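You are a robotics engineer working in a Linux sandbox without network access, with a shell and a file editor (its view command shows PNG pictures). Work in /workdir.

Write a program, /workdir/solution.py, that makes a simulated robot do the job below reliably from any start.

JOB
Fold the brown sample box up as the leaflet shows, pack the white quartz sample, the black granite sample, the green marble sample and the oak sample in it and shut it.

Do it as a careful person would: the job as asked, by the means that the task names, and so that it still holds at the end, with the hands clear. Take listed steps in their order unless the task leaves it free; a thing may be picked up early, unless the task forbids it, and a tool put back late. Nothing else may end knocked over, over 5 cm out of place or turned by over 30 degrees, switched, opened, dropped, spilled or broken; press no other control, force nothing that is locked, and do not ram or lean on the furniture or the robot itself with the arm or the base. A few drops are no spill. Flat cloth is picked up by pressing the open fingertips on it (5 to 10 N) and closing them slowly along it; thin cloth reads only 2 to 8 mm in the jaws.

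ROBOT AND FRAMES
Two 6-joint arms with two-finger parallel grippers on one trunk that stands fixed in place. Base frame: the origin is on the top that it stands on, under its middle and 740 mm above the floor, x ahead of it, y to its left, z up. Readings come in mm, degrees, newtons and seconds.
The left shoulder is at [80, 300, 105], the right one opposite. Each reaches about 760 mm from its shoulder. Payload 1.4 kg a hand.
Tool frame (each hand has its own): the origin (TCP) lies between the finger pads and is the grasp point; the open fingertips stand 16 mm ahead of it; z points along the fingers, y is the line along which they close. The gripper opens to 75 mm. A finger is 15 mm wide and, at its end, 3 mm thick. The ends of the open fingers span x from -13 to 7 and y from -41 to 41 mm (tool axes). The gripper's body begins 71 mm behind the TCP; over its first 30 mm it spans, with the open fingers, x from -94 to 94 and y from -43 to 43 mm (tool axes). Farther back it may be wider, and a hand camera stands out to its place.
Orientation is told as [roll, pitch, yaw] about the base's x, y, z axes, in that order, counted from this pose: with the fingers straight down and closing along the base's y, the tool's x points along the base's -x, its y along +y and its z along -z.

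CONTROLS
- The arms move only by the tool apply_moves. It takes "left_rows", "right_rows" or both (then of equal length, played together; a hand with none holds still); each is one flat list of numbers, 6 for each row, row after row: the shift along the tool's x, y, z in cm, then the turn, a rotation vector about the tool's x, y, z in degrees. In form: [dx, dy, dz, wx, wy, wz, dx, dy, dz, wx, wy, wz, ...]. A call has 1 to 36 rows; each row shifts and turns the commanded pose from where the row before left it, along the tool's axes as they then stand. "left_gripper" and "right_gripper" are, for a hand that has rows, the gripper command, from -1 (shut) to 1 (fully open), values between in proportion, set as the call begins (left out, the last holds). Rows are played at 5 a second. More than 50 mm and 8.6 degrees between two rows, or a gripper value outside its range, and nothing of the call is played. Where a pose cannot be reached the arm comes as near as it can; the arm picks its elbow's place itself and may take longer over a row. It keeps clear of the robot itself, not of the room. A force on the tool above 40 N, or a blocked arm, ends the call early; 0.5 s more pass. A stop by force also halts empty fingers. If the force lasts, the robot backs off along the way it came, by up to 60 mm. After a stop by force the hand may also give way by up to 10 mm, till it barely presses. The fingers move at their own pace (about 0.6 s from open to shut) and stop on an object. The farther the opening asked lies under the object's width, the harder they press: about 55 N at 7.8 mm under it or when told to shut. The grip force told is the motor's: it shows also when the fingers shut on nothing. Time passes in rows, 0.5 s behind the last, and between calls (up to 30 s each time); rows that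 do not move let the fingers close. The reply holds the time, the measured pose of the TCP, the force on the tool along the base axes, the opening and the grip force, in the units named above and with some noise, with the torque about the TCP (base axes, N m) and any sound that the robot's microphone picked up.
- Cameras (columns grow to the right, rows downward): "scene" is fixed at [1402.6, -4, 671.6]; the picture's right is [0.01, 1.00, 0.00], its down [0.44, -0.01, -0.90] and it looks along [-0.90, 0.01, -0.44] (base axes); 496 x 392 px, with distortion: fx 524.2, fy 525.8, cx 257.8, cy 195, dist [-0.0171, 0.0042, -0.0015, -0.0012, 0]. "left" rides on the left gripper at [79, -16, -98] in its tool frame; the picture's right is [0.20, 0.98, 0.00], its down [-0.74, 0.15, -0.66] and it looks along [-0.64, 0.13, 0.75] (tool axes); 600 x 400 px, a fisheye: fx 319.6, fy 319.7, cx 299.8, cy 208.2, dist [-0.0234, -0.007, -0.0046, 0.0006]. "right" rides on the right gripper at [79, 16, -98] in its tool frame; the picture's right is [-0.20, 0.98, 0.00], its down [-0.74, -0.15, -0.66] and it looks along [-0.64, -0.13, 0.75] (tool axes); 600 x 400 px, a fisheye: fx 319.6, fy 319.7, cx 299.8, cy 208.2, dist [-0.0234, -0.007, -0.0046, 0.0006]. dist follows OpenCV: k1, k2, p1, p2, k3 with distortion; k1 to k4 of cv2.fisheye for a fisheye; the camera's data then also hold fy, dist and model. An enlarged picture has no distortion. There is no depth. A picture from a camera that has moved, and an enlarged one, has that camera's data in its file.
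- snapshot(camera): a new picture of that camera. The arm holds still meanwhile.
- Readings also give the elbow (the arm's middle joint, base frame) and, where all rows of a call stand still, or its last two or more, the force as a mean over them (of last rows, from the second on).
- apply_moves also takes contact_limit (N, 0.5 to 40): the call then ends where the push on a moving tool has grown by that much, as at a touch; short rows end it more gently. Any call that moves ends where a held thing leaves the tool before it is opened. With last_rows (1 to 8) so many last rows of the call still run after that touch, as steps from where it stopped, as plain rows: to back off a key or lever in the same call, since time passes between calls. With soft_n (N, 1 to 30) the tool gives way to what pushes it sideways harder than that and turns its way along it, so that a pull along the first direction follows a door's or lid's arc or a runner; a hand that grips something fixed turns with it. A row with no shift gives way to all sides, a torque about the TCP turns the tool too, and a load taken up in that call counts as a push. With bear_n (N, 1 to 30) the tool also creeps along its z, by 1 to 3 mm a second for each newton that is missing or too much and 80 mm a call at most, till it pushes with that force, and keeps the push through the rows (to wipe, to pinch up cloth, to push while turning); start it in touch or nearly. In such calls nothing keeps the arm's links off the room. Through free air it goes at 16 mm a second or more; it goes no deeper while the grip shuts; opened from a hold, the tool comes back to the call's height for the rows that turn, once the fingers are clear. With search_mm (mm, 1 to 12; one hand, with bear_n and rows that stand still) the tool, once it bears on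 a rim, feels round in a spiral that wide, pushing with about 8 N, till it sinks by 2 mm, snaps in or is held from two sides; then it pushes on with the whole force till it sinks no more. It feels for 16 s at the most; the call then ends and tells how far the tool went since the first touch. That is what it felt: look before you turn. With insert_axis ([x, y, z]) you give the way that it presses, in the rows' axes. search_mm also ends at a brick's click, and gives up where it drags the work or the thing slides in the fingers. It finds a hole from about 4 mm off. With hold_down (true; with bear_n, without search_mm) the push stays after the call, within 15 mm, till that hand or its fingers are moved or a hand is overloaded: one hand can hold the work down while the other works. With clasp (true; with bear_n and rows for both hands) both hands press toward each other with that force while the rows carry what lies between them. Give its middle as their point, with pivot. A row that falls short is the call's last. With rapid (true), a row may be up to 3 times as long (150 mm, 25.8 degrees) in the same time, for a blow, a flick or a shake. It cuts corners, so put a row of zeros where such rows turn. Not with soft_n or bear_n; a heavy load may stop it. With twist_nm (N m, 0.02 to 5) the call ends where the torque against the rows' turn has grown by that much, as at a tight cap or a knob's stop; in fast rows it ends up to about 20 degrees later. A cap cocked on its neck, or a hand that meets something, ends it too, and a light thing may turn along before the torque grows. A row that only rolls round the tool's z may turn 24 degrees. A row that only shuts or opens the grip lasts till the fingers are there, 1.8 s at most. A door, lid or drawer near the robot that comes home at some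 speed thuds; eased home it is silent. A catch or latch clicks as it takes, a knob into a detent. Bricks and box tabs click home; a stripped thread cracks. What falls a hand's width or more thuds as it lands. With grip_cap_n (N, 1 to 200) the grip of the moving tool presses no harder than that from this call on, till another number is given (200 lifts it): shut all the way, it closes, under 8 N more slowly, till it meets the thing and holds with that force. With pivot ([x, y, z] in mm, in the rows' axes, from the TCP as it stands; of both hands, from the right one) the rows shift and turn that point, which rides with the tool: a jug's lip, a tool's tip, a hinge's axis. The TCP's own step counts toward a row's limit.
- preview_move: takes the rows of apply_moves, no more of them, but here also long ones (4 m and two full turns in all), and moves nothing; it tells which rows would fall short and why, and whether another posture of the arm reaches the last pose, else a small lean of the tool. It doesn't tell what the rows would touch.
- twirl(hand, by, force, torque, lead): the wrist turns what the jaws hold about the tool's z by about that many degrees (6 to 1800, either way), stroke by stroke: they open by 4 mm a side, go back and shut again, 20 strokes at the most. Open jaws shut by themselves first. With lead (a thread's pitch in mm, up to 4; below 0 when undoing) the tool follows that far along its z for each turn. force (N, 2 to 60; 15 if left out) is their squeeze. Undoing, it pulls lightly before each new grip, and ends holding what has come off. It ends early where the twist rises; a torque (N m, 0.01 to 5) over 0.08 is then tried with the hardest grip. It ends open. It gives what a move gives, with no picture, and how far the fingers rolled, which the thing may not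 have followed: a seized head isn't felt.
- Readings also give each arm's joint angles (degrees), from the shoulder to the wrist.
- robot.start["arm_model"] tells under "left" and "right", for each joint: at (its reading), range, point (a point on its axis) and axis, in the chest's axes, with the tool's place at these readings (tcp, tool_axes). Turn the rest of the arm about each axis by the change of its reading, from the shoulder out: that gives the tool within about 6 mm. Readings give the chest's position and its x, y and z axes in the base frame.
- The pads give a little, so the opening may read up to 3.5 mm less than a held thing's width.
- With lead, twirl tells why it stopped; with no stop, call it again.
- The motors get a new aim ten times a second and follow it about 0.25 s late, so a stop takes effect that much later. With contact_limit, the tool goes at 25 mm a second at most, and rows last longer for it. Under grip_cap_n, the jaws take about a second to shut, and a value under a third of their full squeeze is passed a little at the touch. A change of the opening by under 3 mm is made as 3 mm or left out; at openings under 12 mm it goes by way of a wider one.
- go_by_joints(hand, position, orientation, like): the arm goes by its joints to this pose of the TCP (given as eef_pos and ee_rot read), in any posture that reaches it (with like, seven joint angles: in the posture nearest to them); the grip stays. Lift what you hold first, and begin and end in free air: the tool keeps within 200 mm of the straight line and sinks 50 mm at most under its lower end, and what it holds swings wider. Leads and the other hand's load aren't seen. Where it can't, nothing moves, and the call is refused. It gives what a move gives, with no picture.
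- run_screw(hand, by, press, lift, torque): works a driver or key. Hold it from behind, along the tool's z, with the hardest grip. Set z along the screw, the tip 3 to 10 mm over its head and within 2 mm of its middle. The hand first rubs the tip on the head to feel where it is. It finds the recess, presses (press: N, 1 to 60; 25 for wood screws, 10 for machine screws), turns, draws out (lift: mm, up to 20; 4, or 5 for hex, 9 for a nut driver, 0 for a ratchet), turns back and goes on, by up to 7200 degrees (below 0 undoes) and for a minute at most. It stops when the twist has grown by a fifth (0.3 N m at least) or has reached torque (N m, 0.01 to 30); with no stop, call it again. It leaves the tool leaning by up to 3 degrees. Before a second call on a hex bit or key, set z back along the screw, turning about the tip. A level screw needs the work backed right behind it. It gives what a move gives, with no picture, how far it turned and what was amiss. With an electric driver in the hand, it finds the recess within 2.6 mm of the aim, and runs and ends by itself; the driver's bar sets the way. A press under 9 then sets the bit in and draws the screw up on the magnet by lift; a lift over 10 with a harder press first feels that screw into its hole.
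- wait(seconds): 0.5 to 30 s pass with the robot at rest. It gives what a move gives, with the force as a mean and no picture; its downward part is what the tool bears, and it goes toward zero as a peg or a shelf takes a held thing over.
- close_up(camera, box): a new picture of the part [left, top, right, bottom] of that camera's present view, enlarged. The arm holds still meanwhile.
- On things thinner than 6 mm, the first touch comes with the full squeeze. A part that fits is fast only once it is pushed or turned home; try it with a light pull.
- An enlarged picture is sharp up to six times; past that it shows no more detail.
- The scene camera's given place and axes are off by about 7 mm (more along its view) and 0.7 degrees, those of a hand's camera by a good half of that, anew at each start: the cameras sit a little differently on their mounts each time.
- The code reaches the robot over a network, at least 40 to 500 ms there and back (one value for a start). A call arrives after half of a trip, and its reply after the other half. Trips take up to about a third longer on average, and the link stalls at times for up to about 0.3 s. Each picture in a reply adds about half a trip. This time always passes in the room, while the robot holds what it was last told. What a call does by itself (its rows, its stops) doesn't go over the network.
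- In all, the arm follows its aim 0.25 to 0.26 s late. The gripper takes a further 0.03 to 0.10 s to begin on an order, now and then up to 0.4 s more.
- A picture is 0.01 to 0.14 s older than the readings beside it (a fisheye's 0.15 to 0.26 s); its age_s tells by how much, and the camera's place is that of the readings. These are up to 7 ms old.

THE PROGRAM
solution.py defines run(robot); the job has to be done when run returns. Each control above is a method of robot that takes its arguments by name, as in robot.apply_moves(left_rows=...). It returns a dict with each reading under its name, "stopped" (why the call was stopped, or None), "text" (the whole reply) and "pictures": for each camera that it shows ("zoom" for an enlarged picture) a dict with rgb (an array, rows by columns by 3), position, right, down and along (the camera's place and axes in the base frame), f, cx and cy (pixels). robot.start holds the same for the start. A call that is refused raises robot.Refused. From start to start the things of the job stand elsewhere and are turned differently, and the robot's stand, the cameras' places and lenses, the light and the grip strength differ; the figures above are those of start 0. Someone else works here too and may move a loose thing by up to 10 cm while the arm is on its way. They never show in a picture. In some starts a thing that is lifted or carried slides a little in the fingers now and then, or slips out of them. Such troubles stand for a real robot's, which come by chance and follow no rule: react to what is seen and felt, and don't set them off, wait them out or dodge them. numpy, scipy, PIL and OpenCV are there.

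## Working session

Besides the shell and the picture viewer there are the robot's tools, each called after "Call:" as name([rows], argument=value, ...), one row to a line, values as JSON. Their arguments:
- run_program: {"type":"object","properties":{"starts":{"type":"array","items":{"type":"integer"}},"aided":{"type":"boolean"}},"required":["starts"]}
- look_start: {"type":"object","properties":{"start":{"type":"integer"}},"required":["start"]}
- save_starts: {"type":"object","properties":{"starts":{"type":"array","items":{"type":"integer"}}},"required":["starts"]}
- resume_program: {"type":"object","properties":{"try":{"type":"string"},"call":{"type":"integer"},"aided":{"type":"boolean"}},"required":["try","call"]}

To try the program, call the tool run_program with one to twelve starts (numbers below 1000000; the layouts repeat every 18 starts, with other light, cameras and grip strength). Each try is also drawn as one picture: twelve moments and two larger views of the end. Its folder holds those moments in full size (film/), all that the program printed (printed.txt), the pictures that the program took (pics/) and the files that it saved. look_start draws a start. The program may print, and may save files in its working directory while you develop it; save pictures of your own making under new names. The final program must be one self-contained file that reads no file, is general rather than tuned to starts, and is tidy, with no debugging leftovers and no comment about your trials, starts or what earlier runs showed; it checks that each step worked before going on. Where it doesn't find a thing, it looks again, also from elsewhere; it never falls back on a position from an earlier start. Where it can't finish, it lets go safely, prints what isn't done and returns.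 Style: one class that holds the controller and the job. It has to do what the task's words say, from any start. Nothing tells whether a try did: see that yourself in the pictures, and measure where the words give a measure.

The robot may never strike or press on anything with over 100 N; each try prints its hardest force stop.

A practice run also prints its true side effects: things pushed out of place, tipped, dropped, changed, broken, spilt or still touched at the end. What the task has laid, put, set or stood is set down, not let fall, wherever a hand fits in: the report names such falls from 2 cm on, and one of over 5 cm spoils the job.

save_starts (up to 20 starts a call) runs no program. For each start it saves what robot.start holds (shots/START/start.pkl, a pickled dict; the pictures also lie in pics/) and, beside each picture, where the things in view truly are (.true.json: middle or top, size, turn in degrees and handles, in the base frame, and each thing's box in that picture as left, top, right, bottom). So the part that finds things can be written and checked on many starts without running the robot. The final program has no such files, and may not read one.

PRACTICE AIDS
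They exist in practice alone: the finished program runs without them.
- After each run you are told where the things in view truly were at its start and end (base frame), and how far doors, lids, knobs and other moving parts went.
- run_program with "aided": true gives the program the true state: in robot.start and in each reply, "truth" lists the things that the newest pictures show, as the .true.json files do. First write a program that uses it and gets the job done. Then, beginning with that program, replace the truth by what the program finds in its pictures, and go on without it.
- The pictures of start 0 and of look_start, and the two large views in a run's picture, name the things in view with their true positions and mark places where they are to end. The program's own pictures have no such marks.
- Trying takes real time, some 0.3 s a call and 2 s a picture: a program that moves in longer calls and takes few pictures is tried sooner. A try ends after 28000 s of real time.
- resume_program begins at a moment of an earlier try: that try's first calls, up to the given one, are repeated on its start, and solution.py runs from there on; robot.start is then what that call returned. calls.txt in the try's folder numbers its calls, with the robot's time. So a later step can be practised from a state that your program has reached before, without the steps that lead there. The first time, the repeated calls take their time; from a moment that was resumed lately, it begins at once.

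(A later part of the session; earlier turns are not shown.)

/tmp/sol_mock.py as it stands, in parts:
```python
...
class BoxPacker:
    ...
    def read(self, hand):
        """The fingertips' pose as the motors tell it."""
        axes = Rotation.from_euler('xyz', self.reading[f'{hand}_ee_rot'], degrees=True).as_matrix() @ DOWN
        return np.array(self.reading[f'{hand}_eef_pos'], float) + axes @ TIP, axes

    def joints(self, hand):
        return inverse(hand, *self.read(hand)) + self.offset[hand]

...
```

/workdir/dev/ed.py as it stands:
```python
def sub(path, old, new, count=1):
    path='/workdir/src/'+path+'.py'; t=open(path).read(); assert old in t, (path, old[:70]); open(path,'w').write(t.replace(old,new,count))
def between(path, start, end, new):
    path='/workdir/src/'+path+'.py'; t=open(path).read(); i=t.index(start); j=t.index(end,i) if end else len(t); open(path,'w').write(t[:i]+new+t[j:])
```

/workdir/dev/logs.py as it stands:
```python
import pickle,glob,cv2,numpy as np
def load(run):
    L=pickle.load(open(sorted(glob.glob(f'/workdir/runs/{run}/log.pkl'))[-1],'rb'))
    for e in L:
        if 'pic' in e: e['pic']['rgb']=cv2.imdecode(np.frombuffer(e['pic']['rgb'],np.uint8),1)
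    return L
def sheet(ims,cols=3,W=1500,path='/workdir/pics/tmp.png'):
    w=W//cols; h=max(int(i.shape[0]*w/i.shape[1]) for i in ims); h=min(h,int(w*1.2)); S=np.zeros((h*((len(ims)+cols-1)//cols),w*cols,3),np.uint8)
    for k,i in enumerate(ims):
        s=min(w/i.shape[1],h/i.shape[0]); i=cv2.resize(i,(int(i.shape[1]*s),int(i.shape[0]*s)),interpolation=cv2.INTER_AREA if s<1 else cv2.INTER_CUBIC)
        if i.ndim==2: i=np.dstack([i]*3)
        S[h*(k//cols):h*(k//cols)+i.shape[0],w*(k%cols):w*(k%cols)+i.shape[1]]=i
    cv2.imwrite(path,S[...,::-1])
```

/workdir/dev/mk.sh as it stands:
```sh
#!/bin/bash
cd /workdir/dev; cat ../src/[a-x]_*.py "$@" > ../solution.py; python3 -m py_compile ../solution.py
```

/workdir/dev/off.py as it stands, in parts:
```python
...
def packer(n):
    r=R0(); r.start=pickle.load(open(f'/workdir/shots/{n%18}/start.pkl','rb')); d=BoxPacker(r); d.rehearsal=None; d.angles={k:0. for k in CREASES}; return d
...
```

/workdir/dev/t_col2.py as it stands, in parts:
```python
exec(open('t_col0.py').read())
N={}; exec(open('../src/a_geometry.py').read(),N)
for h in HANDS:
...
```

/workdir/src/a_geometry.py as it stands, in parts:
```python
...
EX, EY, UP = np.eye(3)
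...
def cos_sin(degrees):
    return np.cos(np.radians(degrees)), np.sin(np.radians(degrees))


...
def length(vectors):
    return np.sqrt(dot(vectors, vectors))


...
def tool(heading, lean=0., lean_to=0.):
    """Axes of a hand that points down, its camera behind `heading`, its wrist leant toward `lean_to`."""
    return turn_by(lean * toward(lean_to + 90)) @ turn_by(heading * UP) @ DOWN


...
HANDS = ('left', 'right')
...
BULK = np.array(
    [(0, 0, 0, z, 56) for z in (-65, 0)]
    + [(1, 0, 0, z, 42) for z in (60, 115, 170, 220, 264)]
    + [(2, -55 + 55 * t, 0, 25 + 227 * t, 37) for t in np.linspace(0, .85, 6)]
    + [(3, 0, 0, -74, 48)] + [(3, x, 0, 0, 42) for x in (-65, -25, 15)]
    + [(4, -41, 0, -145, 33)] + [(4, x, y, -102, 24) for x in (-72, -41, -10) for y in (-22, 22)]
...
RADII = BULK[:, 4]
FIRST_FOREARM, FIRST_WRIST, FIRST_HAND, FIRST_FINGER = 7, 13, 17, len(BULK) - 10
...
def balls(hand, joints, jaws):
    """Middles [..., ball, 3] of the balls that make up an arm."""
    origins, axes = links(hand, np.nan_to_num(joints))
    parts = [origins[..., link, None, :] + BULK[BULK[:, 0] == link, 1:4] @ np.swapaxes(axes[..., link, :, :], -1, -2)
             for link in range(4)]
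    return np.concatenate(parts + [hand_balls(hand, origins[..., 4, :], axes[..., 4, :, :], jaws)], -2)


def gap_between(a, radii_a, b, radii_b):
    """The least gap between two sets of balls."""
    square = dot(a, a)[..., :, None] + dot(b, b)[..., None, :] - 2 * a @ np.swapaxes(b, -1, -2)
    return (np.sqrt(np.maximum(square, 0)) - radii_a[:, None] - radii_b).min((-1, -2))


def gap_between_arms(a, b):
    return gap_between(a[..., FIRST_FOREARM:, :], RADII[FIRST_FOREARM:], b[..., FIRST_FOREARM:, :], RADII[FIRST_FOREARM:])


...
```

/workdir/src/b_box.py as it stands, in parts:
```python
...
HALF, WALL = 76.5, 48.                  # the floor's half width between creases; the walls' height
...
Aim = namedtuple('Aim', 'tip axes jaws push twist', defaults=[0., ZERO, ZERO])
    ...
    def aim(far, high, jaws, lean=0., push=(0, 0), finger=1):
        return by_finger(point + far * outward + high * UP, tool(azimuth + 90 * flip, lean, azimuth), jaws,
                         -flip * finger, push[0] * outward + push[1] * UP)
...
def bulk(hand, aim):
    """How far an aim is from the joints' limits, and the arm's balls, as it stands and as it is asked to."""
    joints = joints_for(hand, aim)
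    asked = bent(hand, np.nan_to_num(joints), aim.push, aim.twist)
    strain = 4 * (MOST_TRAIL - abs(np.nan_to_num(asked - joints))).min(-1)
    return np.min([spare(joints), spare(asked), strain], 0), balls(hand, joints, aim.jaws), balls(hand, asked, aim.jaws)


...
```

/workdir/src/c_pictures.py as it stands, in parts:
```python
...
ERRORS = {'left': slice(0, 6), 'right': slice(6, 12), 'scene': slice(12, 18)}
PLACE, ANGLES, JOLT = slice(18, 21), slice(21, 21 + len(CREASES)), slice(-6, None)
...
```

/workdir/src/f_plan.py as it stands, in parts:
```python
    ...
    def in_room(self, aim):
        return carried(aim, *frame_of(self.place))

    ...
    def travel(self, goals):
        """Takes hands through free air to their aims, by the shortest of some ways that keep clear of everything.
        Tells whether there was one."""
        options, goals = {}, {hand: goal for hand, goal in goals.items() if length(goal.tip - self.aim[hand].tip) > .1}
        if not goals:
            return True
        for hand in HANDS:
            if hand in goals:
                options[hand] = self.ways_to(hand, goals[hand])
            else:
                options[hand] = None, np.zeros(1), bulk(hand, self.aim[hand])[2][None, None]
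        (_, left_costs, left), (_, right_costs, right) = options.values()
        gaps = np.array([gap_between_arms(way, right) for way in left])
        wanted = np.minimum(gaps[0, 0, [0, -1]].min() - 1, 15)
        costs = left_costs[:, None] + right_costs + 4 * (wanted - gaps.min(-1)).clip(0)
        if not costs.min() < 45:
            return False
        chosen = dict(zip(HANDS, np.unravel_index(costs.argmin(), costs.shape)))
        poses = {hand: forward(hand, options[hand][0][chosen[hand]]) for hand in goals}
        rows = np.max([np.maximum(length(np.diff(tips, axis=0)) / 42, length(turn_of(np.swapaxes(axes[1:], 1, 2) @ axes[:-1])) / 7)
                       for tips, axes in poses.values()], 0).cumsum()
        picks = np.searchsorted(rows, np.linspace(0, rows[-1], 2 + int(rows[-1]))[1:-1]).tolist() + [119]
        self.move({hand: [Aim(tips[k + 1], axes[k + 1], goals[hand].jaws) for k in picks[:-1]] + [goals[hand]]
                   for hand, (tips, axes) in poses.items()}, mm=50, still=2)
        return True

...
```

```bash
cd /workdir; sed -n '113,118p;179,182p' runs/096_start37/calls.txt | cut -c1-300; grep -n -A3 -B3 -E '^\[(117|181|156) ' runs/096_start37/log.txt | cut -c1-330 | head -40; grep -E 'short' runs/096_start4[56]/log.txt | cut -c1-420; cat dev/off.py | head -60; ls runs/096_start37 runs/096_start37/film
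```

```text
113 260.4 s apply_moves
114 266.1 s apply_moves
115 266.5 s snapshot
116 268.5 s apply_moves
117 270.0 s apply_moves
118 271.7 s apply_moves
179 407.8 s snapshot
180 412.0 s apply_moves
181 416.2 s apply_moves
182 417.9 s apply_moves
32-[109 248s] DO trial  right (45, 4, 0.5) room 8 hold 0,0,2 z-0,-62,-79 up0,62
33-[112 255s] track at 281,-73,75 err 10,1,0 s0.56/172 l0.35/176
34-[115 266s] track at 281,-73,75 err 9,1,-0 r0.40/88
35:[117 270s] STOPPED stopped in row 4 (left hand): the force on the tool passed its limit at 40 N (the readings are from after the stop) (forearm on the other arm); the commanded pose is now the measured one
36:[117 270s] ['right hand out of reach, approached as far as the arm can: row 4 (row 4: the arm would meet the other arm; short by 4.0 mm and 1.0 degrees)']
37:[117 270s] ERR stopped in row 4 (left hand): the force on the tool passed its limit at 40 N (the readings are from after the stop) (forearm on the other arm); the commanded pose is now the measured one
38-[121 275s] ['left hand out of reach, approached as far as the arm can: row 1 (row 1: the arm would meet the other arm; short by 12.0 mm and 0.0 degrees)']
39-[121 275s] DO trial  left (135, 8, 0.5) room 25 hold -25,0,2 z44,-0,-90 up0,44
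40-[124 282s] track at 288,-63,76 err 9,1,-0 s0.50/173 r0.36/142
--
47-[147 338s] DO trial  left (180, 25, 0.5) room 5 hold -25,0,2 z31,-31,-90 up0,44
48-[150 343s] track at 290,-61,76 err 10,2,-0 s0.52/173 r0.36/188
49-[153 354s] track at 291,-60,76 err 9,1,-1 l0.52/256
50:[156 360s] STOPPED stopped in row 3 (left hand): the force on the tool passed its limit at 40 N (the readings are from after the stop); the commanded pose is now the measured one
51:[156 360s] ERR stopped in row 3 (left hand): the force on the tool passed its limit at 40 N (the readings are from after the stop); the commanded pose is now the measured one
52-[162 370s] DO trial  left (-90, 8, 0.5) room 8 hold -25,0,2 z44,-0,-90 up-31,-31
53-[165 377s] track at 288,-61,75 err 11,1,-0 s0.55/173 r0.42/251
54-[168 386s] track at 288,-61,75 err 11,1,-0 l0.37/150
55-[174 396s] T 1 left rel -90 lean 8 0.5 set 0.3 lvl -0.2 4[-6,1] 10[-7,2] 0[-1,1] box -10,-1,0
56-[176 400s] DO trial  right (0, -8, 0.3) room 5 hold -25,0,2 z-0,-62,-79 up0,62
57-[179 406s] track at 289,-61,75 err 9,1,0 s0.53/174 l0.39/166
58:[181 416s] STOPPED stopped in row 17 (left hand): the force on the tool passed its limit at 40 N (the readings are from after the stop) (forearm on the other arm); the commanded pose is now the measured one
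59:[181 416s] ERR stopped in row 17 (left hand): the force on the tool passed its limit at 40 N (the readings are from after the stop) (forearm on the other arm); the commanded pose is now the measured one
60-[184 421s] ['left hand out of reach, approached as far as the arm can: row 1 (row 1: the arm would meet the other arm; short by 10.0 mm and 0.0 degrees)']
61-[184 421s] END cpu 59
runs/096_start45/log.txt:[34 100s] ['left hand out of reach, approached as far as the arm can: row 30 (row 30: the arm would meet the other arm; short by 16.0 mm and 2.0 degrees)']
runs/096_start45/log.txt:[34 100s] ERR a move fell short
runs/096_start45/log.txt:[37 104s] ['right hand out of reach, approached as far as the arm can: row 5 (row 5: the arm would meet the other arm; short by 10.0 mm and 1.0 degrees)']
runs/096_start45/log.txt:[38 106s] ['left hand out of reach, approached as far as the arm can: row 1 (row 1: the arm would meet the other arm; short by 8.0 mm and 4.0 degrees)', 'right hand out of reach, approached as far as the arm can: row 1 (row 1: the arm would meet the other arm; short by 22.0 mm and 4.0 degrees)']
runs/096_start45/log.txt:[40 108s] ['right hand out of reach, approached as far as the arm can: row 1 (row 1: the arm would meet the other arm; short by 6.0 mm and 0.0 degrees)']
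runs/096_start45/log.txt:[41 110s] ['left hand out of reach, approached as far as the arm can: row 1 (row 1: the arm would meet the other arm; short by 6.0 mm and 4.0 degrees)', 'right hand out of reach, approached as far as the arm can: row 1 (row 1: the arm would meet the other arm; short by 12.0 mm and 2.0 degrees)']
runs/096_start45/log.txt:[43 112s] ['right hand out of reach, approached as far as the arm can: row 1 (row 1: the arm would meet the other arm; short by 10.0 mm and 0.0 degrees)']
runs/096_start45/log.txt:[44 114s] ['left hand out of reach, approached as far as the arm can: row 1 (row 1: the arm would meet the other arm; short by 7.0 mm and 4.0 degrees)', 'right hand out of reach, approached as far as the arm can: row 1 (row 1: the arm would meet the other arm; short by 12.0 mm and 2.0 degrees)']
runs/096_start45/log.txt:[44 114s] ERR a move fell short
runs/096_start45/log.txt:[46 117s] ['right hand out of reach, approached as far as the arm can: row 1 (row 1: the arm would meet the other arm; short by 10.0 mm and 0.0 degrees)']
runs/096_start45/log.txt:[47 118s] ['left hand out of reach, approached as far as the arm can: row 1 (row 1: the arm would meet the other arm; short by 8.0 mm and 4.0 degrees)', 'right hand out of reach, approached as far as the arm can: row 1 (row 1: the arm would meet the other arm; short by 22.0 mm and 4.0 degrees)']
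runs/096_start45/log.txt:[49 121s] ['right hand out of reach, approached as far as the arm can: row 1 (row 1: the arm would meet the other arm; short by 10.0 mm and 0.0 degrees)']
runs/096_start45/log.txt:[50 122s] ['left hand out of reach, approached as far as the arm can: row 1 (row 1: the arm would meet the other arm; short by 9.0 mm and 4.0 degrees)', 'right hand out of reach, approached as far as the arm can: row 1 (row 1: the arm would meet the other arm; short by 22.0 mm and 4.0 degrees)']
runs/096_start45/log.txt:[52 125s] ['right hand out of reach, approached as far as the arm can: row 1 (row 1: the arm would meet the other arm; short by 12.0 mm and 0.0 degrees)']
runs/096_start45/log.txt:[57 144s] ['left hand out of reach, approached as far as the arm can: row 25 (row 25: the arm would meet the other arm; short by 20.0 mm and 5.0 degrees)']
runs/096_start45/log.txt:[57 144s] ERR a move fell short
runs/096_start46/log.txt:[126 265s] ['left hand out of reach, approached as far as the arm can: row 16 (row 16: the arm would meet the other arm; short by 24.0 mm and 2.0 degrees)']
runs/096_start46/log.txt:[126 265s] ERR a move fell short
# offline: load src, truth maps
import sys,glob,pickle,time; sys.path.insert(0,'/workdir/dev')
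from util import truth as _truth
exec(compile(''.join(open(f).read() for f in sorted(glob.glob('/workdir/src/[a-x]_*.py'))),'src','exec'))
np.set_printoptions(precision=1,suppress=True,linewidth=200)
class R0:
    class Refused(Exception): pass
def packer(n):
    r=R0(); r.start=pickle.load(open(f'/workdir/shots/{n%18}/start.pkl','rb')); d=BoxPacker(r); d.rehearsal=None; d.angles={k:0. for k in CREASES}; return d
def rect(t,size=None):
    B,o=frame_of([*t['centre'][:2],t['yaw']]); p=(CELLS-o)@B; s=size or t['size']; return (abs(p[...,0])<s[0]/2)&(abs(p[...,1])<s[1]/2)
def truth_map(d,n,free=False):
    T=_truth(n); b=T['brown sample box']; d.place=np.array([*b['centre'][:2],b['yaw']]); d.T=T
    c=TRAYS.get(n)
    if 'blue sample tray' not in T: T['blue sample tray']=dict(centre=c[:2],yaw=c[2],size=(180,200))
    t=T['blue sample tray']; B,o=frame_of([*t['centre'][:2],t['yaw']])
    d.samples={k:np.array([*(o+B@p)[:2],t['yaw']+y]) for k,p,y in (('white quartz',(-39,48,0),-4),('black granite',(40,-48,0),-4),('green marble',(40,48,0),4),('oak',(-39,-48,0),-3))}
    tall=rect(T['box leaflet']) if n in(5,13) else CELLS[...,0]>9999
    thing=tall|rect(T['blue sample tray']) if not free else CELLS[...,0]>9999
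    void=(CELLS@toward(-50)>410) if n not in(5,13) and not free else CELLS[...,0]<-90
    d.to_tall,d.to_thing,d.to_void=distances_to(tall&(not free)),distances_to(thing),distances_to(void)
def plans(d,steps):
    out=[]; a=dict(d.angles)
    for s in steps:
        out.append(d.rehearse(s,a)); a={**a,**{k:v[0] for k,v in s.result.items()}}
    return out,a
TRAYS={3:(492,-5,45),2:(425,118,-127),4:(511,129,-11),6:(354,201,-172),7:(387,206,148),8:(462,63,143)}
from logs import load,sheet
def shots_of(d,L):
    out=[]
    for e in L:
        d.reading=e['reading']; out.append(d.shot_of(e['tag'].split()[-1],e['pic']))
    return out
def overlay(d,shot,state=None,sc=1):
    im=shot.picture['rgb'].copy(); im[shot.clear==0]=im[shot.clear==0]//2+np.array([0,60,0],np.uint8)
    im=cv2.resize(im,None,fx=sc,fy=sc,interpolation=cv2.INTER_CUBIC)
    l,w=d.sighting(shot,d.state() if state is None else state)
    for (u,v),k in zip(l.points[w>0],l.dark[w>0]): cv2.circle(im,(int(((u+.5)*sc-.5)*8),int(((v+.5)*sc-.5)*8)),6,(255,0,0) if k else (0,0,255),-1,shift=3)
    return im
def cal(d,L,S):
    b=L[0]['things']['box']; tp=np.array([*b['centre'][:2],b['yaw']],float)
    for h in HANDS:
        m=mount_error([s for s in S if s.camera==h],75.2); d.mount[h]=ZERO if m is None else m
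    d.place=tp
    for k in [5,8,6,9,0,7,10,3,4]:
        if k<len(S):
            f=d.aligned(S[k])
            if f.match>.2: d.take_in(f)
def mapim(d):
    im=np.full((*d.to_thing.shape,3),200,np.uint8); im[d.to_void<0]=40; im[d.to_thing<0]=(230,160,60); im[d.to_tall<0]=(220,40,40); im[d.tray]=(40,80,220)
    im=cv2.resize(im,None,fx=4,fy=4,interpolation=cv2.INTER_NEAREST)
    def px(p): return (int((p[1]+805)*.4),int((p[0]+305)*.4))
    B,o=frame_of(d.place)
    for p in card_points(d.angles)[1]@B.T+o: cv2.circle(im,px(p),1,(0,0,0),-1)
    for k,t in d.TT.items():
        if k in('box leaflet','blue sample tray') and 'size' in t:
            B,o=frame_of([*t['centre'][:2],t.get('yaw',0)]); cv2.polylines(im,[np.array([px(o+B@[a*t['size'][0]/2,b*t['size'][1]/2,0]) for a,b in((1,1),(1,-1),(-1,-1),(-1,1))])],True,(0,160,0),2)
    return im[::-1,::-1]
import base64,zlib,re as _re
from util import loadpic
runs/096_start37:
calls.txt
film
film.png
log.pkl
log.txt
pics
printed.txt
solution.py
state_184.txt

runs/096_start37/film:
00_0s.png
01_22s.png
02_59s.png
03_81s.png
04_104s.png
05_129s.png
06_170s.png
07_203s.png
08_255s.png
09_300s.png
10_377s.png
11_421s.png
```

View /workdir/runs/096_start37/film.png

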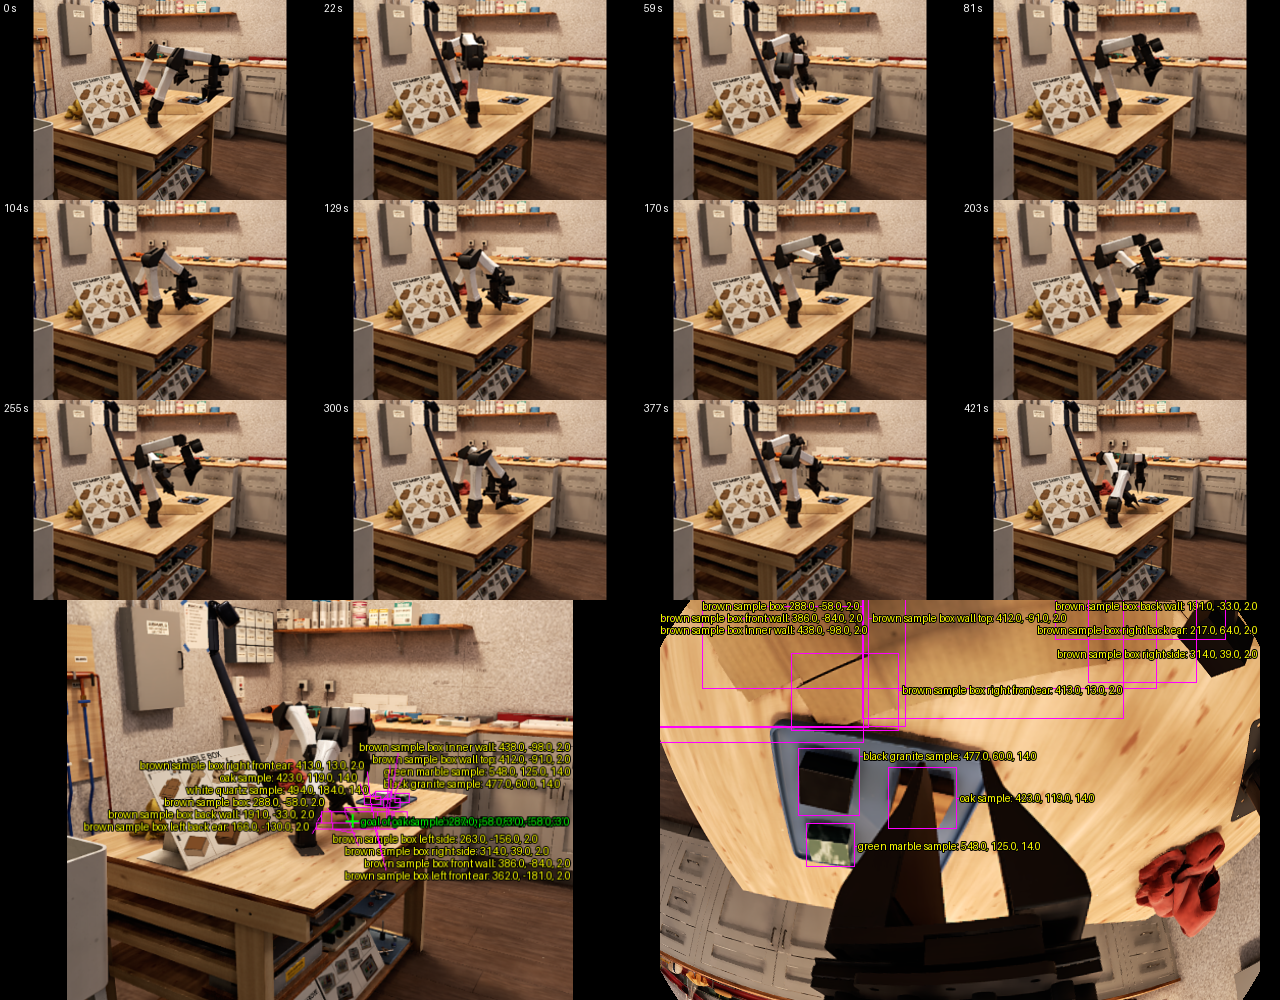

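```bash
cd /workdir; sed -n '60,100p' dev/off.py; cat > /tmp/t1.py <<'EOF'
exec(open('/workdir/dev/off.py').read())
L=pickle.load(open('/workdir/runs/096_start37/log.pkl','rb'))
d=packer(37)
for e in L:
    if e['n'] in (115,179,153):
        d.reading=e['reading']; st=e['state']; d.offset={c:st[p] for c,p in ERRORS.items()}; d.place=st[PLACE]
        print(e['n'],[ (h,d.joints(h),d.offset[h]) for h in HANDS])
        if e['n']==115:
            hl=balls('left',d.joints('left'),0.)
            for z in (65,20,0):
                rel=45;az=0;c,sn=cos_sin(rel); off=8*abs(c)+3*abs(sn)
                for push in (0,-7):
                    a=d.in_room(Aim(HALF*EX+(WALL+9+off)*EX+z*UP,tool(az+rel,4,az),0.,push*EX))
                    _,s,k=bulk('right',a)
                    for nm,b in (('st',s),('as',k)):
                        G=length(hl[:,None]-b[None])-RADII[:,None]-RADII[None]; i,j=np.unravel_index(G.argmin(),G.shape); print(z,push,nm,f'{G.min():.0f}',BULK[i],BULK[j],hl[i],b[j])
EOF
OMP_NUM_THREADS=1 python3 /tmp/t1.py
```

```text
from util import loadpic
def replay(run):
    """(packer, entries); use shot_at(d,e) to set the packer to that moment and get its Shot"""
    path=sorted(glob.glob(f'/workdir/runs/{run}*'))[-1]; L=pickle.load(open(path+'/log.pkl','rb')); d=packer(int(path.split('start')[-1]))
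    fs=[f for f in sorted(glob.glob(path+'/pics/*.png'),key=lambda f:int(f.split('/')[-1].split('_')[0])) if '/000_' not in f][-len(L):]
    for e,f in zip(L,fs): e['file']=f
    S=sorted(glob.glob(path+'/state_*.txt'),key=lambda f:int(_re.findall(r'\d+',f)[-1])); d.states=S
    if S: load_state(d,S[0])
    return d,L
def load_state(d,f):
    d.__dict__.update(pickle.loads(zlib.decompress(base64.b64decode(open(f).read())))); d.aim={h:Aim(*a) for h,a in d.aim.items()}; d.lenses={k:Shot(*v) for k,v in d.lenses.items()}
    for k in ('to_thing','to_tall','to_void'): setattr(d,k,getattr(d,k).astype(float))
def shot_at(d,e):
    st=e['state']; d.reading=e['reading']; d.offset={c:st[p] for c,p in ERRORS.items()}; d.place=st[PLACE]; d.angles=dict(zip(CREASES,st[ANGLES])); d.doubts=e['doubts'].astype(float)
    d.mount=e['mount']; d.samples=dict(e['samples']); d.packed=list(e['packed']); pic=loadpic(e['file']); pic={k:np.array(v) if isinstance(v,list) else v for k,v in pic.items()}
    return d.shot_of(e['camera'],pic)
115 [('left', array([-73.9,  29.5, 102.7,  26.1,  31.4,  37.6]), array([-0.3,  1.3, -1.6, -0.5,  2. ,  1.6])), ('right', array([ 58.7,  38.9,  62.8,  71.7,  -1. , -61.1]), array([ 0.3,  0.6, -1.2, -1.4, -1.4,  2.7]))]
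65 0 st 19 [  3. -65.   0.   0.  42.] [  1.   0.   0. 170.  42.] [ 187.8 -141.5  170.2] [ 126.1 -190.7  236.5]
65 0 as 19 [  3. -65.   0.   0.  42.] [  1.   0.   0. 170.  42.] [ 187.8 -141.5  170.2] [ 126.1 -190.7  236.5]
65 -7 st 19 [  3. -65.   0.   0.  42.] [  1.   0.   0. 170.  42.] [ 187.8 -141.5  170.2] [ 126.1 -190.7  236.5]
65 -7 as 18 [  3. -65.   0.   0.  42.] [  1.   0.   0. 170.  42.] [ 187.8 -141.5  170.2] [ 127.9 -191.3  236.1]
20 0 st -14 [  3.   0.   0. -74.  48.] [  1.   0.   0. 264.  42.] [163.4 -57.2 214.9] [ 176.9 -106.9  270.4]
20 0 as -14 [  3.   0.   0. -74.  48.] [  1.   0.   0. 264.  42.] [163.4 -57.2 214.9] [ 176.9 -106.9  270.4]
20 -7 st -14 [  3.   0.   0. -74.  48.] [  1.   0.   0. 264.  42.] [163.4 -57.2 214.9] [ 176.9 -106.9  270.4]
20 -7 as -16 [  3. -65.   0.   0.  42.] [  1.   0.   0. 170.  42.] [ 187.8 -141.5  170.2] [ 141.2 -170.   210.6]
0 0 st -27 [  3.   0.   0. -74.  48.] [  1.   0.   0. 264.  42.] [163.4 -57.2 214.9] [181.5 -99.3 258.7]
0 0 as -27 [  3.   0.   0. -74.  48.] [  1.   0.   0. 264.  42.] [163.4 -57.2 214.9] [181.5 -99.3 258.7]
0 -7 st -27 [  3.   0.   0. -74.  48.] [  1.   0.   0. 264.  42.] [163.4 -57.2 214.9] [181.5 -99.3 258.7]
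0 -7 as -26 [  3.   0.   0. -74.  48.] [  1.   0.   0. 264.  42.] [163.4 -57.2 214.9] [185.1 -99.9 256.8]
153 [('left', array([-31.7,  16.2,  99.8,  60. , -26.1,  70.9]), array([-0.5,  1.1, -1.7, -0.7,  1.8,  1.5])), ('right', array([ 37.8,  -7.2, 142.9,  19. ,  -3.9,  96. ]), array([ 0.2,  0.4, -1. , -1.2, -1.6,  2.8]))]
179 [('left', array([-74. ,  25.6,  86.8,  45.8,  31.9,  37. ]), array([-0.5,  1.1, -1.8, -0.6,  2. ,  1.4])), ('right', array([-24.9, -16.1,  90.1,  81.5,   0.1,  -0. ]), array([ 0.4,  0.5, -1.1, -1.2, -1.6,  2.8]))]
```

```bash
cd /workdir; cat > /tmp/p2.py <<'EOF'
import sys; sys.path.insert(0,'/workdir/dev')
from ed import *
sub('a_geometry','''    return gap_between(a[..., FIRST_FOREARM:, :], RADII[FIRST_FOREARM:], b[..., FIRST_FOREARM:, :], RADII[FIRST_FOREARM:])''',
'''    return gap_between(a[..., 2:, :], RADII[2:], b[..., 2:, :], RADII[2:])''')
sub('f_plan','''                options[hand] = None, np.zeros(1), bulk(hand, self.aim[hand])[2][None, None]
        (_, left_costs, left), (_, right_costs, right) = options.values()
        gaps = np.array([gap_between_arms(way, right) for way in left])
''','''                options[hand] = None, np.zeros(2), np.array(bulk(hand, self.aim[hand])[1:])[:, None]
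        (_, left_costs, left), (_, right_costs, right) = options.values()
        gaps = np.array([gap_between_arms(way, right) for way in left])
        if len(goals) == 1:
            gaps[:] = gaps.min(int('left' in goals), keepdims=True)
''')
EOF
python3 /tmp/p2.py; echo 'STEPS=0' > dev/e51.py; dev/mk.sh z.py e51.py; cat dev/zm.py dev/mock.py | cut -c1-250
```

```text
# mock overrides: truth instead of pictures
import sys; sys.path.insert(0,'/workdir/dev')
def _ready(s):
    g={}; exec(open('/workdir/dev/off.py').read(),g); n=s.robot.n
    s.map_table=lambda shots: g['truth_map'](s,n)
    s.find_box=lambda shots: None; s.find_samples=lambda *a: []; s.tray_middle=lambda: 0
    s.blocks_in=lambda shot,mid,reach: [Block(9,min(s.samples.values(),key=lambda p:length((p-mid)[:2])),np.zeros(4))]
    s.save=lambda: None
    BoxPacker.get_ready(s); s.jaws=lambda h: 45 if "pack" in s.tag and s.reading[h+"_opening"]<1 else s.reading[h+"_opening"]
Z.get_ready=_ready
# dry run of solution.py on a perfect robot (no physics): mock.py [func] [start]
import sys,pickle,json,copy,numpy as np,os,io,contextlib
from scipy.spatial.transform import Rotation as Ro
sys.path.insert(0,'/workdir/dev'); from util import truth
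D=np.diag([-1.,1,-1])
class M:
    class Refused(Exception): pass
    def __init__(s,n):
        s.start=pickle.load(open(f'/workdir/shots/{n}/start.pkl','rb')); s.r={k:v for k,v in s.start.items() if k!='pictures'}; s.r['text']=''; s.r['stopped']=None
        s.start['truth']=list(truth(n).values()); s.pics=s.start['pictures']; s.n=n
    def out(s): s.r['time_s']+=1; return copy.deepcopy(s.r)
    def go_by_joints(s,hand,position,orientation): s.r[hand+'_eef_pos']=position; s.r[hand+'_ee_rot']=orientation; return s.out()
    def apply_moves(s,**k):
        for h in('left','right'):
            if h+'_gripper' in k: s.r[h+'_opening']=(k[h+'_gripper']+1)*37.5; assert h+'_rows' in k
            if h+'_rows' in k:
                p=np.array(s.r[h+'_eef_pos'],float); R=Ro.from_euler('xyz',s.r[h+'_ee_rot'],degrees=True).as_matrix()@D
                rows=np.reshape(k[h+'_rows'],(-1,6)); assert len(rows)<=36
                for w in rows:
                    assert np.linalg.norm(w[:3])<5 and np.linalg.norm(w[3:])<8.6
                    p=p+R@w[:3]*10; R=R@Ro.from_rotvec(np.radians(w[3:])).as_matrix()
                s.r[h+'_eef_pos']=list(p); s.r[h+'_ee_rot']=list(Ro.from_matrix(R@D).as_euler('xyz',degrees=True))
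        s.r['time_s']+=len(rows)/5
        return dict(s.out(),text='heard: click' if k.get('grip_cap_n',200)<20 else '')
    def wait(s,seconds): s.r['time_s']+=seconds; return s.out()
    def snapshot(s,camera): return dict(s.out(),pictures={camera:s.pics[camera]})
    def close_up(s,camera,box): return dict(s.out(),pictures={'zoom':s.pics[camera]})
os.makedirs('/tmp/mock',exist_ok=True); os.chdir('/tmp/mock')
g={}; exec(compile(open(os.environ.get('SOL','/workdir/solution.py')).read(),'solution.py','exec'),g)
g['MOCK']=True
for n in (eval('['+sys.argv[2]+']') if len(sys.argv)>2 else [6]):
    m=M(n); print('--- start',n)
    if g.get('STATE'):
        st=pickle.loads(bytes.fromhex(g['STATE']))
        for h,(p,R) in st['sent'].items(): m.go_by_joints(h,list(p-R@g['TIP']),list(Ro.from_matrix(R@D).as_euler('xyz',degrees=True)))
        m.start=m.out()
    g[sys.argv[1] if len(sys.argv)>1 else 'run'](m); print('time %.0f'%m.r['time_s'])
```

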